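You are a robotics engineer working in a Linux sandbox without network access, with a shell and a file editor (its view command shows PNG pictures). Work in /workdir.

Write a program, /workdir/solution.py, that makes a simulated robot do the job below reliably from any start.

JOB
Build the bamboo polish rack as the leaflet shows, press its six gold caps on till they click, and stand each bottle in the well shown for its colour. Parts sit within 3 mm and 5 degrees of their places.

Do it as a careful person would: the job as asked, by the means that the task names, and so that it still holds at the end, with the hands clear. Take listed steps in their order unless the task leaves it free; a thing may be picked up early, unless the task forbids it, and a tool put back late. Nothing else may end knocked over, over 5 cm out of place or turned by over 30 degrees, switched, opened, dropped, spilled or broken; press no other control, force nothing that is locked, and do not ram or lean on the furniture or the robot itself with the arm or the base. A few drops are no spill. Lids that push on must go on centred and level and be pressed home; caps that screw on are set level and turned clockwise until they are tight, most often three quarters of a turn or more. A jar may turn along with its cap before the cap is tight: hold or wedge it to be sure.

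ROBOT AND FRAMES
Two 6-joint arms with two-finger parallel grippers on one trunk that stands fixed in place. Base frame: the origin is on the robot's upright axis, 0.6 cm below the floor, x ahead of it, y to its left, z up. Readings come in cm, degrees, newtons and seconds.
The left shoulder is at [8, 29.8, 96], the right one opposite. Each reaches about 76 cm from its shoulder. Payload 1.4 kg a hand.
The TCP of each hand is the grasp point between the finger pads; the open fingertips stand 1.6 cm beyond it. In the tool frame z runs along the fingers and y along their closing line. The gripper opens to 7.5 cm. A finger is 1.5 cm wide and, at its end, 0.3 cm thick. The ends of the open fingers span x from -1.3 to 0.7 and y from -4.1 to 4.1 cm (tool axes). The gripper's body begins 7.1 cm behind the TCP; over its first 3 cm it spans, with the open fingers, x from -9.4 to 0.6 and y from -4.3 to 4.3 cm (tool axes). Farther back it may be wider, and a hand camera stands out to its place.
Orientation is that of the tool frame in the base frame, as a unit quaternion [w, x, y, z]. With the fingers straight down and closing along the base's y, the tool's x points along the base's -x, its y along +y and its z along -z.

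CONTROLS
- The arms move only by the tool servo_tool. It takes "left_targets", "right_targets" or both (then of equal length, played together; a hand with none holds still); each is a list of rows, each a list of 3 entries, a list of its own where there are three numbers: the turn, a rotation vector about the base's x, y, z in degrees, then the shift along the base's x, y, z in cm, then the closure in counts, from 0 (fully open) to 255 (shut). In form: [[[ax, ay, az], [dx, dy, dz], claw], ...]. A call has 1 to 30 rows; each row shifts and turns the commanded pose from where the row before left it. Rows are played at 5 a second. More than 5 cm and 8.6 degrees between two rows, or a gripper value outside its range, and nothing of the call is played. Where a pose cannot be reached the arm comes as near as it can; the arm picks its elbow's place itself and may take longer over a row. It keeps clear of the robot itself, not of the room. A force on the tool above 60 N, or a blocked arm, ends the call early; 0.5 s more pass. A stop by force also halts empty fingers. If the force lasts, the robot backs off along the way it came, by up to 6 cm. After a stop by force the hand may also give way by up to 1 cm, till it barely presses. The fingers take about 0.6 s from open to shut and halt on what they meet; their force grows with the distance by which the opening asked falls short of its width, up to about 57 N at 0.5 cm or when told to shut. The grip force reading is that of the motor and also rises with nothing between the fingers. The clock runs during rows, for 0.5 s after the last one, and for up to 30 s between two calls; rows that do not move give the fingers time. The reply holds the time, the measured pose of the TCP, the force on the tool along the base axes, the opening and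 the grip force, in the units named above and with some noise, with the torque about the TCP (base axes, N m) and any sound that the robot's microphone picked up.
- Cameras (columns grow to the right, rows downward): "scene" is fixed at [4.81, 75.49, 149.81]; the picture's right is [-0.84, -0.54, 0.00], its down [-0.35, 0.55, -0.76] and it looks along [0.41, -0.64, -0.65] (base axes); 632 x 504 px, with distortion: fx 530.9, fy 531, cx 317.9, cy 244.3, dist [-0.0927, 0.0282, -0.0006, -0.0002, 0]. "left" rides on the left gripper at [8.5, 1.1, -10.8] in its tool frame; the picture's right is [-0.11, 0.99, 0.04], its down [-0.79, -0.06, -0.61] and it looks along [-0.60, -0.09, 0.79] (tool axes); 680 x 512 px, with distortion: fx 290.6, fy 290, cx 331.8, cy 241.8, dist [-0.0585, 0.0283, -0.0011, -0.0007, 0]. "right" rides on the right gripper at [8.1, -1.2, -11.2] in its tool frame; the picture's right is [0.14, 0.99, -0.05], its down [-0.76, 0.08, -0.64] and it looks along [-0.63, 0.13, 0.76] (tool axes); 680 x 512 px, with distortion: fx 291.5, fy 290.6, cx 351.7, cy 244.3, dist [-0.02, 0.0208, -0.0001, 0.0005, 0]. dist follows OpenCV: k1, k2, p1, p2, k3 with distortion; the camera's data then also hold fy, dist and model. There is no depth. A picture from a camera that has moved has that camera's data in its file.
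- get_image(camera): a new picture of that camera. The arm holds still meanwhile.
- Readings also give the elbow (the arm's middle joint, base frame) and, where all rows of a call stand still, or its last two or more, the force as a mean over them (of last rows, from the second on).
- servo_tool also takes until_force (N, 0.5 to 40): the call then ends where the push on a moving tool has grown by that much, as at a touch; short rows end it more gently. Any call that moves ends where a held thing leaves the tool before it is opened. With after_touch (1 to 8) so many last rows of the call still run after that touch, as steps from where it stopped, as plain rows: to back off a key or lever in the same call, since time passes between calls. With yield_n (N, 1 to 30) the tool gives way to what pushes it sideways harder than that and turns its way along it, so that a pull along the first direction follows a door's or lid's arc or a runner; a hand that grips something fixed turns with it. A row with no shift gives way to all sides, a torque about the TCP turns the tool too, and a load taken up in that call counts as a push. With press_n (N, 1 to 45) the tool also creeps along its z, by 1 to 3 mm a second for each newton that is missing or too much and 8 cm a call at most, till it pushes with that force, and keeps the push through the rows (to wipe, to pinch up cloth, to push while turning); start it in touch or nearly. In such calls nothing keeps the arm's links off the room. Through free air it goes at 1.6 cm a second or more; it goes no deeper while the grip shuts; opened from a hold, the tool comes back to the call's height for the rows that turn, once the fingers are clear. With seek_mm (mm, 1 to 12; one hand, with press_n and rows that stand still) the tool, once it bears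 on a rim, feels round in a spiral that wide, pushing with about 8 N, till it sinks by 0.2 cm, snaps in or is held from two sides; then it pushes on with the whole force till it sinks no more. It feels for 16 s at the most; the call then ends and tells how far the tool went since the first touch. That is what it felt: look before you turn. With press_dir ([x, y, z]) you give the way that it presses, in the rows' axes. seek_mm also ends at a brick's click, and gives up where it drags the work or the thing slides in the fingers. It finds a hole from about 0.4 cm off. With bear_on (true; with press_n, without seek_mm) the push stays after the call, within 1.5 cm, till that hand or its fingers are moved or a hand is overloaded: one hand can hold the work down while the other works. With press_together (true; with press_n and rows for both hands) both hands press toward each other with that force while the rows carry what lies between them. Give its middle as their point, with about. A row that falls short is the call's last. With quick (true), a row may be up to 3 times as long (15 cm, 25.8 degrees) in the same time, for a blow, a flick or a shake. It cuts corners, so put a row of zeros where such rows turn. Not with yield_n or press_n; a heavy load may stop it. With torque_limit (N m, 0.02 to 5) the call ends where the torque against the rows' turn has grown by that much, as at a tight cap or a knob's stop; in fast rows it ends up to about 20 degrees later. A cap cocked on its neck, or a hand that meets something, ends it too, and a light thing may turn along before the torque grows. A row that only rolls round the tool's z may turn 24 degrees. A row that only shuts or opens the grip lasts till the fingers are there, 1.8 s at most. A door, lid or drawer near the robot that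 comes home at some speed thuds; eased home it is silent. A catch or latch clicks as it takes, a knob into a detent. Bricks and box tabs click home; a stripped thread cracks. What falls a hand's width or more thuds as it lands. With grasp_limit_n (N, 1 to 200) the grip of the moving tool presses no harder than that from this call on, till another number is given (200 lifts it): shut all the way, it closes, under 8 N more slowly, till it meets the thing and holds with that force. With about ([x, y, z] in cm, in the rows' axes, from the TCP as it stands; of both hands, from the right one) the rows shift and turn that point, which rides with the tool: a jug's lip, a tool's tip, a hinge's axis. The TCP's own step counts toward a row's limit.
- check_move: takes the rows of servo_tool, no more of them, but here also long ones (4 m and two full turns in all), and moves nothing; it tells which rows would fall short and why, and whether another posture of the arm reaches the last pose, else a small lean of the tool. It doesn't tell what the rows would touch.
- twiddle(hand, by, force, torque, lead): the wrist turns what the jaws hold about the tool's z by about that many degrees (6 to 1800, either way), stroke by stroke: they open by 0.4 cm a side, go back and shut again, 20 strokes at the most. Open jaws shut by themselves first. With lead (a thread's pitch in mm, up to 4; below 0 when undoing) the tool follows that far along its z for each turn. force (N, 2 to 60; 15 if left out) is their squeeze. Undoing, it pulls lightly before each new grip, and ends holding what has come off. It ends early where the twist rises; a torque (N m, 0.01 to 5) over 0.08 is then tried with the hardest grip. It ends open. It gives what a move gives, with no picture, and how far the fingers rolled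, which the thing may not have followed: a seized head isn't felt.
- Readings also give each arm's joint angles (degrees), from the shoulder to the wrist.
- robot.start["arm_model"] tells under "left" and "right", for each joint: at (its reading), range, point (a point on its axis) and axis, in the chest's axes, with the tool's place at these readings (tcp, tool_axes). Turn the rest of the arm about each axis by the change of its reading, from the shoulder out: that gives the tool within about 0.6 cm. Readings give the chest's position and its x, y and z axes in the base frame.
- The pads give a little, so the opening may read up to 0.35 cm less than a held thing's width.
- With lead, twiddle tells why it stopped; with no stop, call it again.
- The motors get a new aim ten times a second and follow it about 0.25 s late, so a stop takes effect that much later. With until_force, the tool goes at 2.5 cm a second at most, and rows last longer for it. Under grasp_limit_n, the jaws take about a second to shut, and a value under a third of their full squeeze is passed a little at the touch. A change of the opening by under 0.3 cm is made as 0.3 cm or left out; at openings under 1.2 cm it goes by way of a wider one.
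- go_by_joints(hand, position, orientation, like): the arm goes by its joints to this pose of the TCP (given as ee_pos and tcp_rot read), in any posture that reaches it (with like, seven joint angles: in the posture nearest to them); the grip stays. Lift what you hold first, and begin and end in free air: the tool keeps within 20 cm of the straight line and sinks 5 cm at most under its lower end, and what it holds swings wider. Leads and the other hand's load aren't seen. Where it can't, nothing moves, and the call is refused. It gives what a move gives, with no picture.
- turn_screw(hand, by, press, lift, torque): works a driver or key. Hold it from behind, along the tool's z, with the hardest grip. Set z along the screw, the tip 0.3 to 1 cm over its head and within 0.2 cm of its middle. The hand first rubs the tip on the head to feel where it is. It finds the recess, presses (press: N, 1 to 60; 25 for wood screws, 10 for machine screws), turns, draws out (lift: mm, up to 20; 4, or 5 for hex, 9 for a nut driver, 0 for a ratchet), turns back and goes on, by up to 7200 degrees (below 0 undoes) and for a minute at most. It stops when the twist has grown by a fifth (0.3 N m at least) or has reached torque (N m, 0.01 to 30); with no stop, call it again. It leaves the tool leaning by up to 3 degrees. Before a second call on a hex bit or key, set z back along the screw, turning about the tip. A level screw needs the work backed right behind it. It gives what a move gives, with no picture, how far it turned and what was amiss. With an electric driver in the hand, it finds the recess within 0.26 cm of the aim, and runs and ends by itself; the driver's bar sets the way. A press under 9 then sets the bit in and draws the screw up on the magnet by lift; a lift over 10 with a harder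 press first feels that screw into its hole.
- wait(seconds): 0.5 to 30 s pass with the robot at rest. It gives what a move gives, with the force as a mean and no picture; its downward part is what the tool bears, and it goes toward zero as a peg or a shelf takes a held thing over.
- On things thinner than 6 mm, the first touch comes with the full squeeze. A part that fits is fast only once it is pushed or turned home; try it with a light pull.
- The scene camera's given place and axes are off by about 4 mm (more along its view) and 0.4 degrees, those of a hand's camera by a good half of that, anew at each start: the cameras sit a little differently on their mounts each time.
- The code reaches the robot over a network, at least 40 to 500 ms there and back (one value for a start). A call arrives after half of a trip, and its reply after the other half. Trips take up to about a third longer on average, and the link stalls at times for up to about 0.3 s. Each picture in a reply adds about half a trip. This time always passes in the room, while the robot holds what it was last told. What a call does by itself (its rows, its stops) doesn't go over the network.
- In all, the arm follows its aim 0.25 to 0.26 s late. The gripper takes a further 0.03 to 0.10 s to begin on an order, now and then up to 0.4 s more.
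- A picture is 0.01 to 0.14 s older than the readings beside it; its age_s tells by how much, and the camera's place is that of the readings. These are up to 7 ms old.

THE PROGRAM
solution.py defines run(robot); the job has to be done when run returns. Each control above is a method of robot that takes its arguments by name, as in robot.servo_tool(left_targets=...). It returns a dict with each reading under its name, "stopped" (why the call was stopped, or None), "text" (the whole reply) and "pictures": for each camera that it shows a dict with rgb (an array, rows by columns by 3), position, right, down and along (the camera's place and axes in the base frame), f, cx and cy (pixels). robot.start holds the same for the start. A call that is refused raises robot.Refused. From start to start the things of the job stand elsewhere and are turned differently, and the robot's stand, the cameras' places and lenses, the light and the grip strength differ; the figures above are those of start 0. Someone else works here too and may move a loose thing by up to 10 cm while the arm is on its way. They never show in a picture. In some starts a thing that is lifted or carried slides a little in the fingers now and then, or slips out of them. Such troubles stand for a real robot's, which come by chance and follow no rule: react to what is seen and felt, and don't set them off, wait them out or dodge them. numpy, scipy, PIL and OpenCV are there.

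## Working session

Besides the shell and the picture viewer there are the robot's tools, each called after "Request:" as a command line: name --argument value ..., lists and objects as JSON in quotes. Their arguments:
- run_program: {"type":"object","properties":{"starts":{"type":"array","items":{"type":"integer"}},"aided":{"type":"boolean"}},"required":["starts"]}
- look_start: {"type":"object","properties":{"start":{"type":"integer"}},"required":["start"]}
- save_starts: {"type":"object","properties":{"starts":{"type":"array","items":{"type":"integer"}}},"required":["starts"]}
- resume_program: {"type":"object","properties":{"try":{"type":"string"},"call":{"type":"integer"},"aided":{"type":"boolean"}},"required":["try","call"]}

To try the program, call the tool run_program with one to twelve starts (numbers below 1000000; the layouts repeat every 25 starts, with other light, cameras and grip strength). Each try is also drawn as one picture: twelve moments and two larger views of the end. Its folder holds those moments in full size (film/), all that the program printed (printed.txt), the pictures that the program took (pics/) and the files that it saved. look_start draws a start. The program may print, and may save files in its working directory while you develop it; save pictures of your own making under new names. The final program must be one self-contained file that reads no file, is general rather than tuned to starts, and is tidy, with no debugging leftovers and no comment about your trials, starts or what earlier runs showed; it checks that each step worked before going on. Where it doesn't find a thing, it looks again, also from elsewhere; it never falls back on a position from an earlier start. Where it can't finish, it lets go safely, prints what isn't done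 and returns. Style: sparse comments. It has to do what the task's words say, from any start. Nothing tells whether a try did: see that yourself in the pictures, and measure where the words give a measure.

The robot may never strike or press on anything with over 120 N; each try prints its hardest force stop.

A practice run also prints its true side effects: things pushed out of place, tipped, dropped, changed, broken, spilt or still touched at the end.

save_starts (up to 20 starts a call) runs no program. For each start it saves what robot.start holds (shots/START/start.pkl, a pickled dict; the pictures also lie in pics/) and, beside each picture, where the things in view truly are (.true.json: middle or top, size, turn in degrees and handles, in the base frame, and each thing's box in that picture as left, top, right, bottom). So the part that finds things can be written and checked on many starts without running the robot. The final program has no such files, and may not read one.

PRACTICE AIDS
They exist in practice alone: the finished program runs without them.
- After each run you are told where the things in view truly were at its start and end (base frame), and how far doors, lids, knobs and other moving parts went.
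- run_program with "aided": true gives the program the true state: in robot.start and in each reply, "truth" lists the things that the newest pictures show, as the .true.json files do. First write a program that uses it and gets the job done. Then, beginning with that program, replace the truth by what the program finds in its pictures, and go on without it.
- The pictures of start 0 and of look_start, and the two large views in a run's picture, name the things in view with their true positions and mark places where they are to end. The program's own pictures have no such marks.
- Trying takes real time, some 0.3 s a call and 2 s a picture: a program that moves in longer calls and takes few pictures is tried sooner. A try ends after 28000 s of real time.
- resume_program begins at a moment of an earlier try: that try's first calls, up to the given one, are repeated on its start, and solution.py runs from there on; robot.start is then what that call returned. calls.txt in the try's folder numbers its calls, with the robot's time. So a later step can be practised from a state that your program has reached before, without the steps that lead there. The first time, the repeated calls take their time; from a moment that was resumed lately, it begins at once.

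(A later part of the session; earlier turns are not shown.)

Request:
run_program --starts '[66,67,70,71,72,73,74,63]' --aided true

```text
start 66: the program ran to its end; ended at 976 s after 629 calls; force stops 0; side effects: none; picture: runs/049_start66/film.png
truly, at the start (base frame, cm): rack base middle [44.4, -6.5, 75.6], turned -107.0 degrees; stepped side middle [53.1, 22.9, 80.0], turned -176.0 degrees; stepped side middle [58.0, 23.3, 80.0], turned -176.0 degrees; bamboo shelf middle [28.5, -33.8, 75.4], turned -86.0 degrees; gel polish bottle middle [32.9, 10.8, 78.1], turned 86.0 degrees; gel polish bottle middle [32.3, 30.8, 78.1], turned -151.0 degrees; gel polish bottle middle [48.1, 38.0, 78.1], turned -135.0 degrees; bamboo shelf middle [35.8, -31.1, 75.4], turned -94.0 degrees; gel polish bottle middle [28.0, 24.6, 78.1], turned -20.0 degrees; gel polish bottle middle [29.6, 18.2, 78.1], turned -55.0 degrees; gel polish bottle middle [33.5, 21.9, 78.1], turned 172.0 degrees; bamboo shelf middle [42.9, -34.2, 75.4], turned -102.0 degrees; gel polish bottle middle [41.6, 26.8, 78.1], turned -162.0 degrees; gel polish bottle middle [39.8, 14.9, 78.1], turned -108.0 degrees; gel polish bottle middle [41.2, 34.1, 78.1], turned -1.0 degrees; locking cap middle [56.5, -33.6, 75.6], turned 54.0 degrees
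truly, at the end (base frame, cm): rack base middle [39.8, -4.2, 75.6], turned -88.0 degrees; stepped side middle [40.2, -13.2, 80.2], turned -88.0 degrees; stepped side middle [39.4, 4.6, 80.2], turned -88.0 degrees; bamboo shelf middle [35.0, -4.4, 78.7], turned 92.0 degrees; gel polish bottle middle [34.8, 0.2, 81.8], turned -25.0 degrees; gel polish bottle middle [35.0, -4.5, 81.8], turned 135.0 degrees; gel polish bottle middle [35.2, -9.2, 81.8], turned 141.0 degrees; bamboo shelf middle [39.7, -4.3, 81.2], turned -88.0 degrees; gel polish bottle middle [39.6, 0.4, 84.3], turned -64.0 degrees; gel polish bottle middle [39.7, -4.3, 84.3], turned -99.0 degrees; gel polish bottle middle [40.0, -9.0, 84.3], turned 115.0 degrees; bamboo shelf middle [44.5, -4.1, 83.6], turned -88.0 degrees; gel polish bottle middle [44.3, 0.6, 86.8], turned 140.0 degrees; gel polish bottle middle [44.5, -4.1, 86.8], turned -135.0 degrees; gel polish bottle middle [44.7, -8.9, 86.8], turned -73.0 degrees; locking cap middle [39.4, 4.6, 82.5], turned 54.0 degrees
Trying again: the left arm was stopped: dropped.
Trying again: the left arm was stopped: dropped.
Trying again: the left arm was stopped: dropped.
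Trying again: the left arm was stopped: dropped.
pending 0 silent 0

start 67: the program ran to its end; ended at 1121 s after 811 calls; force stops 0; side effects: none; picture: runs/049_start67/film.png
truly, at the start (base frame, cm): rack base middle [48.8, 8.8, 75.8], turned -95.0 degrees; stepped side middle [54.6, 33.0, 80.3], turned -163.0 degrees; stepped side middle [59.4, 34.5, 80.3], turned -163.0 degrees; bamboo shelf middle [32.9, -18.8, 75.6], turned -98.0 degrees; gel polish bottle middle [28.6, 46.2, 78.4], turned -160.0 degrees; gel polish bottle middle [35.8, 37.5, 78.4], turned -157.0 degrees; gel polish bottle middle [31.8, 25.9, 78.4], turned -124.0 degrees; bamboo shelf middle [40.9, -17.7, 75.6], turned -87.0 degrees; gel polish bottle middle [40.2, 43.0, 78.4], turned -176.0 degrees; gel polish bottle middle [40.1, 37.4, 78.4], turned 163.0 degrees; gel polish bottle middle [30.9, 19.1, 78.4], turned 26.0 degrees; bamboo shelf middle [50.4, -19.3, 75.6], turned -82.0 degrees; gel polish bottle middle [36.5, 47.5, 78.4], turned -74.0 degrees; gel polish bottle middle [35.9, 30.9, 78.4], turned 100.0 degrees; gel polish bottle middle [46.7, 24.3, 78.4], turned 145.0 degrees; locking cap middle [73.5, -21.2, 75.8], turned -127.0 degrees
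truly, at the end (base frame, cm): rack base middle [41.0, 6.8, 75.8], turned -104.0 degrees; stepped side middle [38.8, -1.9, 80.5], turned -104.0 degrees; stepped side middle [43.2, 15.7, 80.5], turned -104.0 degrees; bamboo shelf middle [36.3, 8.1, 79.0], turned -104.0 degrees; gel polish bottle middle [37.4, 12.7, 82.2], turned 151.0 degrees; gel polish bottle middle [36.3, 8.0, 82.2], turned 178.0 degrees; gel polish bottle middle [35.1, 3.3, 82.2], turned 156.0 degrees; bamboo shelf middle [40.9, 6.9, 81.5], turned -104.0 degrees; gel polish bottle middle [42.2, 11.5, 84.7], turned 151.0 degrees; gel polish bottle middle [41.0, 6.9, 84.7], turned 130.0 degrees; gel polish bottle middle [39.8, 2.2, 84.7], turned -37.0 degrees; bamboo shelf middle [45.6, 5.7, 84.0], turned -104.0 degrees; gel polish bottle middle [46.8, 10.3, 87.2], turned -115.0 degrees; gel polish bottle middle [45.7, 5.6, 87.2], turned 61.0 degrees; gel polish bottle middle [44.5, 1.0, 87.2], turned 114.0 degrees; locking cap middle [34.1, -0.8, 80.4], turned 22.0 degrees
Trying again: the right arm was stopped: dropped.
Trying again: a part isn't where it was.
Trying again: the right arm was stopped: dropped.
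Trying again: the right arm was stopped: dropped.
Trying again: the right arm was stopped: dropped.
Trying again: a part isn't where it was.
Trying again: a cap didn't click.
Trying again: a cap didn't click.
pending 0 silent 1

start 70: the program ran to its end; ended at 937 s after 578 calls; force stops 0; side effects: none; picture: runs/049_start70/film.png
truly, at the start (base frame, cm): rack base middle [47.1, 4.4, 76.1], turned -93.0 degrees; stepped side middle [55.5, 29.7, 80.5], turned 180.0 degrees; stepped side middle [60.4, 29.7, 80.5], turned 180.0 degrees; bamboo shelf middle [31.0, -23.8, 75.9], turned -93.0 degrees; gel polish bottle middle [43.4, 33.7, 78.7], turned -78.0 degrees; gel polish bottle middle [29.3, 34.8, 78.7], turned -57.0 degrees; gel polish bottle middle [29.0, 29.3, 78.7], turned -88.0 degrees; bamboo shelf middle [38.2, -21.9, 75.9], turned -97.0 degrees; gel polish bottle middle [29.0, -3.0, 78.7], turned -122.0 degrees; gel polish bottle middle [29.8, 23.7, 78.7], turned -180.0 degrees; gel polish bottle middle [37.2, 31.4, 78.7], turned -140.0 degrees; bamboo shelf middle [48.1, -24.1, 75.9], turned -79.0 degrees; gel polish bottle middle [34.4, 16.0, 78.7], turned -61.0 degrees; gel polish bottle middle [38.4, 26.1, 78.7], turned 175.0 degrees; gel polish bottle middle [37.5, 42.8, 78.7], turned 18.0 degrees; locking cap middle [52.5, -36.6, 76.1], turned 136.0 degrees
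truly, at the end (base frame, cm): rack base middle [42.1, 1.7, 76.1], turned -92.0 degrees; stepped side middle [41.7, -7.2, 80.7], turned -92.0 degrees; stepped side middle [42.4, 10.7, 80.7], turned -92.0 degrees; bamboo shelf middle [37.2, 1.9, 79.2], turned -92.0 degrees; gel polish bottle middle [37.4, 6.6, 82.4], turned -168.0 degrees; gel polish bottle middle [37.3, 1.8, 82.4], turned -142.0 degrees; gel polish bottle middle [37.1, -2.9, 82.4], turned -167.0 degrees; bamboo shelf middle [42.0, 1.7, 81.7], turned -92.0 degrees; gel polish bottle middle [42.2, 6.5, 84.9], turned -147.0 degrees; gel polish bottle middle [42.0, 1.7, 84.9], turned 108.0 degrees; gel polish bottle middle [41.9, -3.1, 84.9], turned 162.0 degrees; bamboo shelf middle [46.8, 1.6, 84.2], turned 88.0 degrees; gel polish bottle middle [47.0, 6.4, 87.3], turned -65.0 degrees; gel polish bottle middle [46.8, 1.5, 87.3], turned 127.0 degrees; gel polish bottle middle [46.6, -3.2, 87.3], turned -60.0 degrees; locking cap middle [47.2, 10.5, 85.5], turned -153.0 degrees
Trying again: the left arm was stopped: dropped.
Trying again: the left arm was stopped: dropped.
pending 0 silent 0

start 71: the program ran to its end; ended at 972 s after 640 calls; force stops 0; side effects: none; picture: runs/049_start71/film.png
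truly, at the start (base frame, cm): rack base middle [46.4, -0.6, 75.7], turned -108.0 degrees; stepped side middle [54.4, 21.7, 80.2], turned -167.0 degrees; stepped side middle [59.4, 22.8, 80.2], turned -167.0 degrees; bamboo shelf middle [28.6, -29.1, 75.5], turned -83.0 degrees; gel polish bottle middle [49.3, 32.5, 78.3], turned -75.0 degrees; gel polish bottle middle [33.0, 34.4, 78.3], turned -95.0 degrees; gel polish bottle middle [54.5, 34.4, 78.3], turned -59.0 degrees; bamboo shelf middle [36.8, -26.4, 75.5], turned -91.0 degrees; gel polish bottle middle [29.2, 17.4, 78.3], turned -66.0 degrees; gel polish bottle middle [32.8, 22.8, 78.3], turned -3.0 degrees; gel polish bottle middle [37.4, 32.6, 78.3], turned -37.0 degrees; bamboo shelf middle [46.2, -26.2, 75.5], turned -103.0 degrees; gel polish bottle middle [38.2, 16.9, 78.3], turned 29.0 degrees; gel polish bottle middle [33.3, 46.0, 78.3], turned -101.0 degrees; gel polish bottle middle [33.2, 8.6, 78.3], turned 154.0 degrees; locking cap middle [48.2, -44.3, 75.6], turned -75.0 degrees
truly, at the end (base frame, cm): rack base middle [41.2, 1.7, 75.7], turned -93.0 degrees; stepped side middle [40.7, -7.5, 80.4], turned -93.0 degrees; stepped side middle [41.7, 10.9, 80.4], turned -93.0 degrees; bamboo shelf middle [36.2, 2.0, 78.9], turned 87.0 degrees; gel polish bottle middle [36.5, 6.9, 82.1], turned -152.0 degrees; gel polish bottle middle [36.2, 2.0, 82.1], turned 175.0 degrees; gel polish bottle middle [36.0, -2.8, 82.1], turned -138.0 degrees; bamboo shelf middle [41.1, 1.8, 81.4], turned -93.0 degrees; gel polish bottle middle [41.5, 6.7, 84.7], turned -64.0 degrees; gel polish bottle middle [41.1, 1.8, 84.7], turned -76.0 degrees; gel polish bottle middle [40.9, -3.2, 84.7], turned -101.0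 degrees; bamboo shelf middle [46.0, 1.5, 84.0], turned -93.0 degrees; gel polish bottle middle [46.3, 6.4, 87.2], turned 23.0 degrees; gel polish bottle middle [46.1, 1.5, 87.2], turned -180.0 degrees; gel polish bottle middle [45.8, -3.4, 87.2], turned 137.0 degrees; locking cap middle [41.7, 10.9, 82.8], turned 23.0 degrees
Trying again: the right arm was stopped: dropped.
Trying again: a part isn't where it was.
Trying again: the right arm was stopped: dropped.
Trying again: the left arm was stopped: dropped.
Trying again: the left arm was stopped: dropped.
pending 0 silent 0

start 72: the program ran to its end; ended at 1115 s after 557 calls; force stops 0; side effects: none; picture: runs/049_start72/film.png
truly, at the start (base frame, cm): rack base middle [47.4, 8.0, 75.6], turned -72.0 degrees; stepped side middle [49.2, 38.4, 79.9], turned -169.0 degrees; stepped side middle [53.9, 39.3, 79.9], turned -169.0 degrees; bamboo shelf middle [32.9, -22.0, 75.3], turned -79.0 degrees; gel polish bottle middle [29.3, 30.2, 78.0], turned -14.0 degrees; gel polish bottle middle [31.7, 19.8, 78.0], turned 95.0 degrees; gel polish bottle middle [46.2, 50.2, 78.0], turned -137.0 degrees; bamboo shelf middle [42.0, -26.6, 75.3], turned -78.0 degrees; gel polish bottle middle [26.3, 21.3, 78.0], turned -6.0 degrees; gel polish bottle middle [39.6, 24.3, 78.0], turned -113.0 degrees; gel polish bottle middle [37.3, 49.7, 78.0], turned -57.0 degrees; bamboo shelf middle [50.8, -20.8, 75.3], turned -70.0 degrees; gel polish bottle middle [37.3, 33.2, 78.0], turned 22.0 degrees; gel polish bottle middle [28.6, 35.4, 78.0], turned 66.0 degrees; gel polish bottle middle [33.4, 39.8, 78.0], turned 22.0 degrees; locking cap middle [54.9, -37.6, 75.5], turned -23.0 degrees
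truly, at the end (base frame, cm): rack base middle [38.1, 6.4, 75.6], turned -88.0 degrees; stepped side middle [38.4, -2.4, 80.1], turned -87.0 degrees; stepped side middle [37.6, 15.1, 80.1], turned -87.0 degrees; bamboo shelf middle [33.4, 6.2, 78.6], turned -88.0 degrees; gel polish bottle middle [33.3, 10.8, 81.7], turned -12.0 degrees; gel polish bottle middle [33.4, 6.1, 81.7], turned 50.0 degrees; gel polish bottle middle [33.6, 1.5, 81.7], turned 131.0 degrees; bamboo shelf middle [38.0, 6.3, 81.0], turned 92.0 degrees; gel polish bottle middle [37.8, 10.9, 84.1], turned 6.0 degrees; gel polish bottle middle [38.0, 6.3, 84.1], turned -178.0 degrees; gel polish bottle middle [38.2, 1.7, 84.1], turned -156.0 degrees; bamboo shelf middle [42.6, 6.6, 83.4], turned 92.0 degrees; gel polish bottle middle [42.4, 11.2, 86.5], turned -22.0 degrees; gel polish bottle middle [42.6, 6.6, 86.5], turned -5.0 degrees; gel polish bottle middle [42.8, 1.9, 86.5], turned -46.0 degrees; locking cap middle [43.0, -2.2, 84.7], turned 38.0 degrees
Trying again: the left arm was stopped: dropped.
pending 0 silent 0

start 73: the program ran to its end; ended at 690 s after 444 calls; force stops 0; side effects: none; picture: runs/049_start73/film.png
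truly, at the start (base frame, cm): rack base middle [52.1, 10.3, 75.2], turned -75.0 degrees; stepped side middle [54.8, 38.7, 79.6], turned -143.0 degrees; stepped side middle [58.7, 41.7, 79.6], turned -143.0 degrees; bamboo shelf middle [38.2, -17.9, 75.0], turned -89.0 degrees; gel polish bottle middle [30.4, 33.3, 77.7], turned 59.0 degrees; gel polish bottle middle [43.9, 35.6, 77.7], turned 62.0 degrees; gel polish bottle middle [48.3, 30.8, 77.7], turned 136.0 degrees; bamboo shelf middle [46.9, -19.3, 75.0], turned -83.0 degrees; gel polish bottle middle [29.5, 25.4, 77.7], turned -173.0 degrees; gel polish bottle middle [33.9, 15.7, 77.7], turned -56.0 degrees; gel polish bottle middle [38.4, 48.9, 77.7], turned -27.0 degrees; bamboo shelf middle [54.3, -14.8, 75.0], turned -82.0 degrees; gel polish bottle middle [35.9, 42.2, 77.7], turned 97.0 degrees; gel polish bottle middle [41.6, 53.1, 77.7], turned 173.0 degrees; gel polish bottle middle [36.6, 24.6, 77.7], turned 138.0 degrees; locking cap middle [75.8, -22.0, 75.1], turned 141.0 degrees
truly, at the end (base frame, cm): rack base middle [42.4, 16.3, 75.2], turned -95.0 degrees; stepped side middle [41.6, 7.4, 79.8], turned -95.0 degrees; stepped side middle [43.3, 25.2, 79.8], turned -95.0 degrees; bamboo shelf middle [37.7, 16.7, 78.3], turned -95.0 degrees; gel polish bottle middle [30.4, 33.3, 77.7], turned 59.0 degrees; gel polish bottle middle [43.9, 35.6, 77.7], turned 62.0 degrees; gel polish bottle middle [48.3, 30.8, 77.7], turned 136.0 degrees; bamboo shelf middle [42.5, 16.3, 80.8], turned -95.0 degrees; gel polish bottle middle [29.5, 25.4, 77.7], turned -173.0 degrees; gel polish bottle middle [36.2, 36.1, 77.7], turned -11.0 degrees; gel polish bottle middle [38.4, 48.9, 77.7], turned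 -27.0 degrees; bamboo shelf middle [47.2, 15.8, 83.3], turned -96.0 degrees; gel polish bottle middle [35.9, 42.2, 77.7], turned 97.0 degrees; gel polish bottle middle [41.6, 53.1, 77.7], turned 173.0 degrees; gel polish bottle middle [40.3, 39.9, 77.7], turned 159.0 degrees; locking cap middle [75.8, -22.0, 75.1], turned 141.0 degrees
Trying again: the left arm was stopped: dropped.
Trying again: the right arm was stopped: dropped.
Trying again: the right arm was stopped: dropped.
Trying again: the right arm was stopped: dropped.
Trying again: a part isn't where it was.
Trying again: the right arm has no free way.
Trying again: the right arm has no free way.
Trying again: the right arm has no free way.
Trying again: the right arm has no free way.
Trying again: the right arm has no free way.
Trying again: the right arm has no free way.
Trying again: the right arm has no free way.
Trying again: the right arm has no free way.
GAVE UP
pending 18 silent 0

start 74: the program ran to its end; ended at 1047 s after 687 calls; force stops 0; side effects: none; picture: runs/049_start74/film.png
truly, at the start (base frame, cm): rack base middle [49.2, -7.6, 75.9], turned -89.0 degrees; stepped side middle [53.8, 16.8, 80.4], turned -179.0 degrees; stepped side middle [58.9, 16.9, 80.4], turned -179.0 degrees; bamboo shelf middle [30.9, -33.5, 75.6], turned -84.0 degrees; gel polish bottle middle [41.0, 14.3, 78.5], turned -83.0 degrees; gel polish bottle middle [38.1, 38.3, 78.5], turned -63.0 degrees; gel polish bottle middle [31.6, 14.9, 78.5], turned -142.0 degrees; bamboo shelf middle [37.8, -32.6, 75.6], turned -84.0 degrees; gel polish bottle middle [50.6, 32.5, 78.5], turned -106.0 degrees; gel polish bottle middle [38.2, 22.7, 78.5], turned 152.0 degrees; gel polish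 bottle middle [32.8, 4.9, 78.5], turned 132.0 degrees; bamboo shelf middle [48.4, -32.3, 75.6], turned -88.0 degrees; gel polish bottle middle [37.0, 9.7, 78.5], turned -10.0 degrees; gel polish bottle middle [32.4, 31.3, 78.5], turned -34.0 degrees; gel polish bottle middle [31.3, 19.3, 78.5], turned -125.0 degrees; locking cap middle [68.3, -42.2, 75.8], turned -106.0 degrees
truly, at the end (base frame, cm): rack base middle [39.1, -5.6, 75.9], turned -91.0 degrees; stepped side middle [38.9, -14.7, 80.6], turned -91.0 degrees; stepped side middle [39.2, 3.6, 80.6], turned -91.0 degrees; bamboo shelf middle [34.1, -5.5, 79.0], turned 89.0 degrees; gel polish bottle middle [34.1, -0.7, 82.3], turned -143.0 degrees; gel polish bottle middle [34.1, -5.5, 82.3], turned -151.0 degrees; gel polish bottle middle [34.0, -10.4, 82.3], turned 168.0 degrees; bamboo shelf middle [39.0, -5.6, 81.6], turned 89.0 degrees; gel polish bottle middle [39.0, -0.8, 84.8], turned 178.0 degrees; gel polish bottle middle [38.9, -5.6, 84.8], turned 107.0 degrees; gel polish bottle middle [38.9, -10.4, 84.8], turned 102.0 degrees; bamboo shelf middle [43.8, -5.7, 84.1], turned 89.0 degrees; gel polish bottle middle [43.9, -0.8, 87.3], turned -28.0 degrees; gel polish bottle middle [43.9, -5.7, 87.3], turned -108.0 degrees; gel polish bottle middle [43.8, -10.5, 87.3], turned -158.0 degrees; locking cap middle [34.0, -14.6, 80.4], turned -137.0 degrees
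Trying again: the right arm was stopped: dropped.
Trying again: the right arm was stopped: dropped.
Trying again: the right arm was stopped: dropped.
Trying again: the right arm was stopped: dropped.
pending 0 silent 0

start 63: the program ran to its end; ended at 1395 s after 946 calls; force stops 0; side effects: none; picture: runs/049_start63/film.png
truly, at the start (base frame, cm): rack base middle [47.2, 4.9, 75.0], turned -79.0 degrees; stepped side middle [54.1, 32.9, 79.5], turned 173.0 degrees; stepped side middle [59.1, 32.3, 79.5], turned 173.0 degrees; bamboo shelf middle [35.7, -25.0, 74.7], turned -82.0 degrees; gel polish bottle middle [28.1, 13.3, 77.6], turned -146.0 degrees; gel polish bottle middle [37.5, 42.4, 77.6], turned -39.0 degrees; gel polish bottle middle [27.6, 20.6, 77.6], turned 162.0 degrees; bamboo shelf middle [43.1, -24.0, 74.7], turned -80.0 degrees; gel polish bottle middle [32.9, 15.5, 77.6], turned -76.0 degrees; gel polish bottle middle [32.6, 32.5, 77.6], turned -115.0 degrees; gel polish bottle middle [46.0, 39.8, 77.6], turned 93.0 degrees; bamboo shelf middle [50.5, -23.2, 74.7], turned -81.0 degrees; gel polish bottle middle [29.8, 41.2, 77.6], turned -137.0 degrees; gel polish bottle middle [29.6, 25.8, 77.6], turned -154.0 degrees; gel polish bottle middle [40.7, 22.2, 77.6], turned -74.0 degrees; locking cap middle [59.1, -9.0, 74.9], turned -82.0 degrees
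truly, at the end (base frame, cm): rack base middle [40.3, 4.0, 75.0], turned -96.0 degrees; stepped side middle [39.5, -5.1, 79.7], turned -96.0 degrees; stepped side middle [44.9, 26.3, 74.7], turned -153.0 degrees; bamboo shelf middle [35.7, -25.0, 74.7], turned -82.0 degrees; gel polish bottle middle [28.1, 13.3, 77.6], turned -146.0 degrees; gel polish bottle middle [37.5, 42.4, 77.6], turned -39.0 degrees; gel polish bottle middle [27.6, 20.6, 77.6], turned 162.0 degrees; bamboo shelf middle [43.1, -24.0, 74.7], turned -80.0 degrees; gel polish bottle middle [34.0, 21.7, 77.6], turned -66.0 degrees; gel polish bottle middle [32.6, 32.5, 77.6], turned -115.0 degrees; gel polish bottle middle [45.7, 40.1, 77.6], turned 95.0 degrees; bamboo shelf middle [50.5, -23.2, 74.7], turned -81.0 degrees; gel polish bottle middle [29.8, 41.2, 77.6], turned -137.0 degrees; gel polish bottle middle [29.6, 25.8, 77.6], turned -154.0 degrees; gel polish bottle middle [40.0, 21.0, 77.6], turned -73.0 degrees; locking cap middle [59.1, -9.0, 74.9], turned -82.0 degrees
Trying again: the left arm was stopped: dropped.
Trying again: the left arm was stopped: dropped.
Trying again: a side couldn't be brought to its place.
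Trying again: a side couldn't be brought to its place.
Trying again: a side couldn't be brought to its place.
Trying again: a side couldn't be brought to its place.
Trying again: a side couldn't be brought to its place.
Trying again: a side couldn't be brought to its place.
Trying again: a side couldn't be brought to its place.
GAVE UP
pending 27 silent 0
```

```bash
cd /workdir; cat > fl <<'E'
#!/bin/bash
# fl RUN from to [lines] [pattern to drop]
awk -F'[][]' -v a=$2 -v b=$3 '$2>=a && $2<=b' /workdir/runs/$1/out.txt | grep -v -E "trim|  fit|retrack|slid|resnap|${5:-zzzz}" | sed -E 's/np.float64//g; s/ +/ /g; s/array//g; s/asked.*//' | cut -c1-${W:-140} | head -${4:-50}
E
chmod +x fl; echo == 67; grep -E "press" runs/049_start67/out.txt | cut -c1-100; grep -E "CARRY cap.*True|seated|DROP|posture" runs/049_start67/out.txt | sed -n '8,32p' | cut -c1-120; echo == 73; ./fl 049_start73 290 450 36 "before"; echo == 63; ./fl 049_start63 100 400 36 "before|  at | grip|scores"
```

```text
== 67
[414]   press right 0 20 [2.2, 0.4, 21.3] 6.01 True
[426]   press right 0 20 [-3.9, -2.9, 17.6] 6.26 True
[437]   press right 0 20 [-3.1, -1.8, 19.2] 6.29 True
[456]   press left 0 52 [-0.4, -0.2, 50.6] 13.2 False
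[475]   press left 0.17 52 [-0.4, -0.3, 50.4] 13.75 False
[492]   press left -0.17 52 [-1.2, -0.5, 50.8] 13.05 False
[511]   press left 0 52 [-0.2, -1.9, 49.2] 13.2 False
[529]   press left 0.17 52 [1.4, -1.8, 51.3] 13.22 False
[549]   press left -0.17 52 [-0.8, 1.2, 49.0] 12.67 False
[571]   press left 0 52 [-2.7, 0.6, 49.9] 13.16 False
[589]   press left 0.17 52 [-1.6, 0.0, 50.1] 13.24 False
[607]   press left -0.17 52 [2.4, -1.3, 51.5] 13.2 False
[621]   press left 0 20 [-0.8, 0.0, 19.9] 5.71 True
[633]   press left 0 20 [3.7, -0.5, 21.9] 6.77 True
[236] CARRY cap 15 [2, -1] right tilt 42 [0.   0.   1.15] 0.01 0.39 True
[244] TEXT DROP cap [54.21, -30.03, 86.41]
[254] refound posture [0.9 0. ] 0.74 315 [([73.5, -21.2, 75.8], 0)]
[254] CARRY cap 15 [2, -1] right tilt 42 [0.   0.   1.15] 0.02 0.39 True
[270]   seated [-0.02  0.16 -0.32 -0.07  0.05  0.16] 1.0
[270] CARRY cap 20 [2, 1] right tilt 24 [0.   0.   1.09] 0.12 0.29 True
[289]   seated [-0.32  0.23 -0.26 -0.04  0.07  0.11] 0.88
[289] CARRY cap 19 [1, -1] right tilt 34 [0.   0.   1.13] 0.01 1.2 True
[295] TEXT DROP cap [64.64, -31.49, 85.05]
[305] refound posture [0.93 0.  ] 0.81 150 [([73.5, -21.2, 75.8], 0)]
[305] CARRY cap 19 [1, -1] right tilt 34 [0.   0.   1.13] 0.01 1.2 True
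[322]   seated [-0.18  0.06  0.01 -0.05  0.11  0.14] 0.77
[322] CARRY cap 18 [1, 1] right tilt 34 [0.   0.   1.13] 0.02 0.89 True
[343]   seated [-0.13  0.19 -0.1  -0.19  0.18  0.06] 0.65
[343] CARRY cap 16 [0, -1] right tilt 34 [0.   0.   1.13] 0.01 1.56 True
[361]   seated [ 0.44  0.3   0.04 -0.2   0.17 -0.03] 0.93
[374] CARRY cap 17 [0, 1] right tilt 12 [0.   0.   1.01] 0.03 0.85 True
[389] refound posture [0.9 0. ] 0.68 0 [([56.9, -26.1, 75.8], 0)]
[389] CARRY cap 17 [0, 1] right tilt 12 [0.   0.   1.01] 0.03 0.85 True
[404]   seated [-0.17 -0.72  0.26  0.01 -0.09  0.05] 0.73
[496]   seated [ 0.03  0.21 -0.15 -0.02  0.    0.08] 0.85
[553]   seated [-0.28  0.07 -0.15 -0.02  0.01  0.09] 0.92
[611]   seated [-0.44  0.02 -0.16 -0.02  0.04  0.09] 0.62
[656]   seated [-0.6   0.46  0.25 -0.04 -0.07  0.24] 1.0
[675]   seated [-0.66  0.27  0.14  0.03 -0.12  0.25] 0.94
== 73
[290] at [-0.16 -0.39 0.04] [-0.01 0.11 0.17] F [-3.5, 0.4, 0.1] 
[293] seated [-0.03 -0.24 0.06 0.02 0.09 0.17] 0.81
[293] CARRY cap 17 [2, 1] right tilt 24 [0. 0. 1.09] 0.16 0.39 True
[301] grip 1.43 1.53 59.4
[302] TEXT DROP cap [63.98, -28.19, 84.69]
[302] TROUBLE the right arm was stopped: dropped
[308] refound scores [(1.355121293800539)]
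[308] refound cap 17 [ 63.94 -28.65 8.68] [ 63.85 -28.48 0. ] 0.1 [([75.8, -22.0, 75.1], 0)]
[314] refound posture [0.91 0. ] 0.75 225 [([75.8, -22.0, 75.1], 0)]
[314] CARRY cap 17 [2, 1] right tilt 24 [0. 0. 1.09] 0.17 0.4 True
[318] grip 1.41 1.53 59.5
[326] at [ 0.06 0.13 -0.08] [-0.11 0.12 0.13] F [-8.0, -7.0, 0.4] 
[329] seated [-0.18 0.03 -0.08 -0.13 0.13 0.16] 0.92
[329] CARRY cap 20 [1, -1] right tilt 34 [0. 0. 1.13] 0.01 0.16 False
[334] grip 1.41 1.53 58.9
[337] TEXT DROP cap [63.66, -23.73, 84.05]
[337] TROUBLE the right arm was stopped: dropped
[345] refound scores [(1.3720566217503742)]
[345] refound cap 20 [ 63.82 -24.16 7.94] [ 66.02 -30.74 0.05] 0.34 [([75.8, -22.0, 75.1], 0)]
[349] refound posture [0.94 0. ] 0.8 0 [([75.8, -22.0, 75.1], 0)]
[349] CARRY cap 20 [1, -1] right tilt 34 [0. 0. 1.13] 0.0 0.14 False
[351] TROUBLE a part isn't where it was
[356] refound scores [(1.3771338724168913)]
[356] refound cap 20 [ 66.08 -30.8 0.74] [ 74.38 -30.62 0.02] 0.49 [([75.8, -22.0, 75.1], 0)]
[361] refound posture [0.97 0. ] 0.81 0 [([75.8, -22.0, 75.1], 0)]
[361] CARRY cap 16 [1, -1] right tilt 34 [0. 0. 1.13] 0.45 0.15 False
[365] grip 1.39 1.52 58.9
[370] at [-0.52 0.25 -0.18] [-0.04 0.03 -0.11] F [-2.1, -1.2, 1.6] 
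[373] CARRY cap 16 [1, -1] left tilt 12 [0. 0. 1.01] 0.27 0.04 True
[378] grip 1.43 1.52 58.9
[387] at [-0.07 -0.12 -0.05] [0.01 0.16 0.18] F [1.6, 0.2, 1.9] 
[390] seated [ 0.04 -0.02 -0.13 0.01 0.11 0.14] 1.0
[390] CARRY cap 15 [1, 1] right tilt 42 [0. 0. 1.15] 0.22 0.79 True
[397] grip 1.41 1.52 59.3
[405] at [-0.38 0.11 0.23] [0.02 0.3 0.21] F [2.0, 2.0, 0.6] 
[408] seated [-0.06 0.02 0.21 -0.09 0.14 0.17] 1.0
== 63
[109] dragged left [41.14 3.82] -90.5 0.94
[109] base move [41.14 3.82] -90.5 [(([40.14, 3.82]), (-98.49523187506254))] [] 1.8
[124] dragged left [40.39 4.17] -95.58 0.94
[124] CARRY side 4 [1] left tilt 0 [0. 2.24 3.6 ] 0.5 0.21 False
[129] TEXT DROP side [53.75, 31.28, 86.54]
[129] TROUBLE the left arm was stopped: dropped
[137] refound side 4 [54.32 33.23 12.77] [54.18 33.21 0.24] 1.18 [([54.0, 33.0, 79.5], 0)]
[137] CARRY side 4 [1] left tilt 0 [0. 2.24 3.6 ] 1.11 0.21 False
[149] CARRY side 4 [1] left tilt 20 [0. 2.24 3.6 ] 0.35 0.7 True
[167] seated [ 0.84 0.46 0.14 -0.07 0.16 0.02] 0.94
[167] CARRY side 5 [-1] left tilt 20 [0. 4.87 6.22] 0.22 0.28 False
[179] TEXT DROP side [48.02, 25.47, 93.53]
[179] TROUBLE the left arm was stopped: dropped
[186] refound side 5 [45.94 30.08 17.37] [47.43 31.43 0.44] 89.75 [([42.7, 32.8, 74.7], 90)]
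[186] RAKE side [42.82 32.99 1.13] 30.0 [0.6 0. 1.6]
[201] refound side 5 [40.66 28.46 0.46] [47.07 30.97 0.6 ] 89.99 [([42.4, 32.3, 74.7], 90)]
[201] RAKE side [42.51 32.43 1.12] 30.0 [0.6 0. 1.6]
[217] refound side 5 [40.31 27.94 0.47] [46.64 30.08 0.56] 90.01 [([41.9, 31.4, 74.7], 90)]
[217] RAKE side [42.02 31.48 1.13] 30.0 [0.6 0. 1.6]
[231] refound side 5 [46.26 34.17 0.48] [49.88 31.72 0.58] 90.28 [([45.2, 33.1, 74.7], 90)]
[231] RAKE side [45.28 33.21 1.14] 28.0 [0.6 0. 1.6]
[246] refound side 5 [40.29 32.8 0.49] [49.6 31.82 0.55] 89.99 [([44.9, 33.1, 74.7], 90)]
[246] RAKE side [44.97 33.22 1.15] 28.0 [0.6 0. 1.6]
[260] refound side 5 [39.98 32.79 0.5 ] [49.46 31.86 0.57] 89.94 [([44.7, 33.1, 74.7], 90)]
[260] RAKE side [44.82 33.21 1.16] 28.0 [0.6 0. 1.6]
[274] refound side 5 [39.84 32.79 0.51] [49.35 31.86 0.5 ] 89.94 [([44.6, 33.1, 74.7], 90)]
[274] RAKE side [44.66 33.21 1.15] 28.0 [0.6 0. 1.6]
[288] refound side 5 [39.66 32.78 0.51] [49.23 31.89 0.52] 90.03 [([44.4, 33.1, 74.7], 90)]
[288] TROUBLE a side couldn't be brought to its place
[289] RAKE side [44.53 33.2 1.17] 30.0 [0.6 0. 1.6]
[303] refound side 5 [40.42 30.34 0.52] [48.21 31.46 0.46] 89.44 [([43.3, 32.1, 74.7], 90)]
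[303] RAKE side [43.41 32.19 1.14] 30.0 [0.6 0. 1.6]
[318] refound side 5 [41.15 27.72 0.5 ] [47.11 30.03 0.53] 89.97 [([42.2, 30.0, 74.7], 90)]
[318] RAKE side [42.3 30.11 1.13] 28.0 [0.6 0. 1.6]
[332] refound side 5 [37.97 32.6 0.5 ] [47.05 30.08 0.57] 90.0 [([42.2, 30.0, 74.7], 90)]
[332] RAKE side [42.24 30.14 1.16] 28.0 [0.6 0. 1.6]
```

```bash
cd /workdir && ls parts && wc -l parts/*.py && ./fl 049_start73 405 450 | cut -c1-260 | head -90
```

```text
a_math.py
b_shapes.py
c_view.py
d_world.py
e_leaflet.py
f_arm.py
g_survey.py
h_plan.py
i_fit.py
j_job.py
z_dev.py
   217 parts/a_math.py
   135 parts/b_shapes.py
   125 parts/c_view.py
   532 parts/d_world.py
   103 parts/e_leaflet.py
   242 parts/f_arm.py
   305 parts/g_survey.py
   278 parts/h_plan.py
   104 parts/i_fit.py
   396 parts/j_job.py
    80 parts/z_dev.py
  2517 total
[405] at [-0.38 0.11 0.23] [0.02 0.3 0.21] F [2.0, 2.0, 0.6] 
[408] seated [-0.06 0.02 0.21 -0.09 0.14 0.17] 1.0
[408] CARRY cap 20 [0, -1] right tilt 51 [0. 0. 1.14] 0.25 0.35 False
[410] before grip 1.0 0.03
[415] grip 1.41 1.52 59.3
[420] at [-0.22 0.34 0.42] [-0.2 0.13 -0.09] F [-0.2, -1.4, 3.2] 
[423] CARRY cap 20 [0, -1] left tilt 12 [0. 0. 1.01] 0.25 0.4 True
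[426] before grip 1.0 0.46
[428] grip 1.41 1.52 58.8
[436] at [-0.07 -0.01 -0.32] [-0.05 0.21 0.07] F [-2.1, 0.1, 1.5] 
[439] seated [ 0.21 0.19 -0.27 0.06 0.17 0.06] 0.92
[439] RAKE cap [ 76.07 -22.04 1.47] 62.0 [-0.1 0.45 0.7 ]
[440] TROUBLE the right arm has no free way
[440] RAKE cap [ 76.07 -22.04 1.47] 62.0 [-0.1 0.45 0.7 ]
[440] TROUBLE the right arm has no free way
[440] RAKE cap [ 76.07 -22.04 1.47] 62.0 [-0.1 0.45 0.7 ]
[440] TROUBLE the right arm has no free way
[440] RAKE cap [ 76.07 -22.04 1.47] 62.0 [-0.1 0.45 0.7 ]
[440] TROUBLE the right arm has no free way
[440] RAKE cap [ 76.07 -22.04 1.47] 62.0 [-0.1 0.45 0.7 ]
[440] TROUBLE the right arm has no free way
[440] RAKE cap [ 76.07 -22.04 1.47] 62.0 [-0.1 0.45 0.7 ]
[440] TROUBLE the right arm has no free way
[440] RAKE cap [ 76.07 -22.04 1.47] 62.0 [-0.1 0.45 0.7 ]
[440] TROUBLE the right arm has no free way
[440] RAKE cap [ 76.07 -22.04 1.47] 62.0 [-0.1 0.45 0.7 ]
[440] TROUBLE the right arm has no free way
[440] Traceback (most recent call last):
[440] time 791.07 72.01
```

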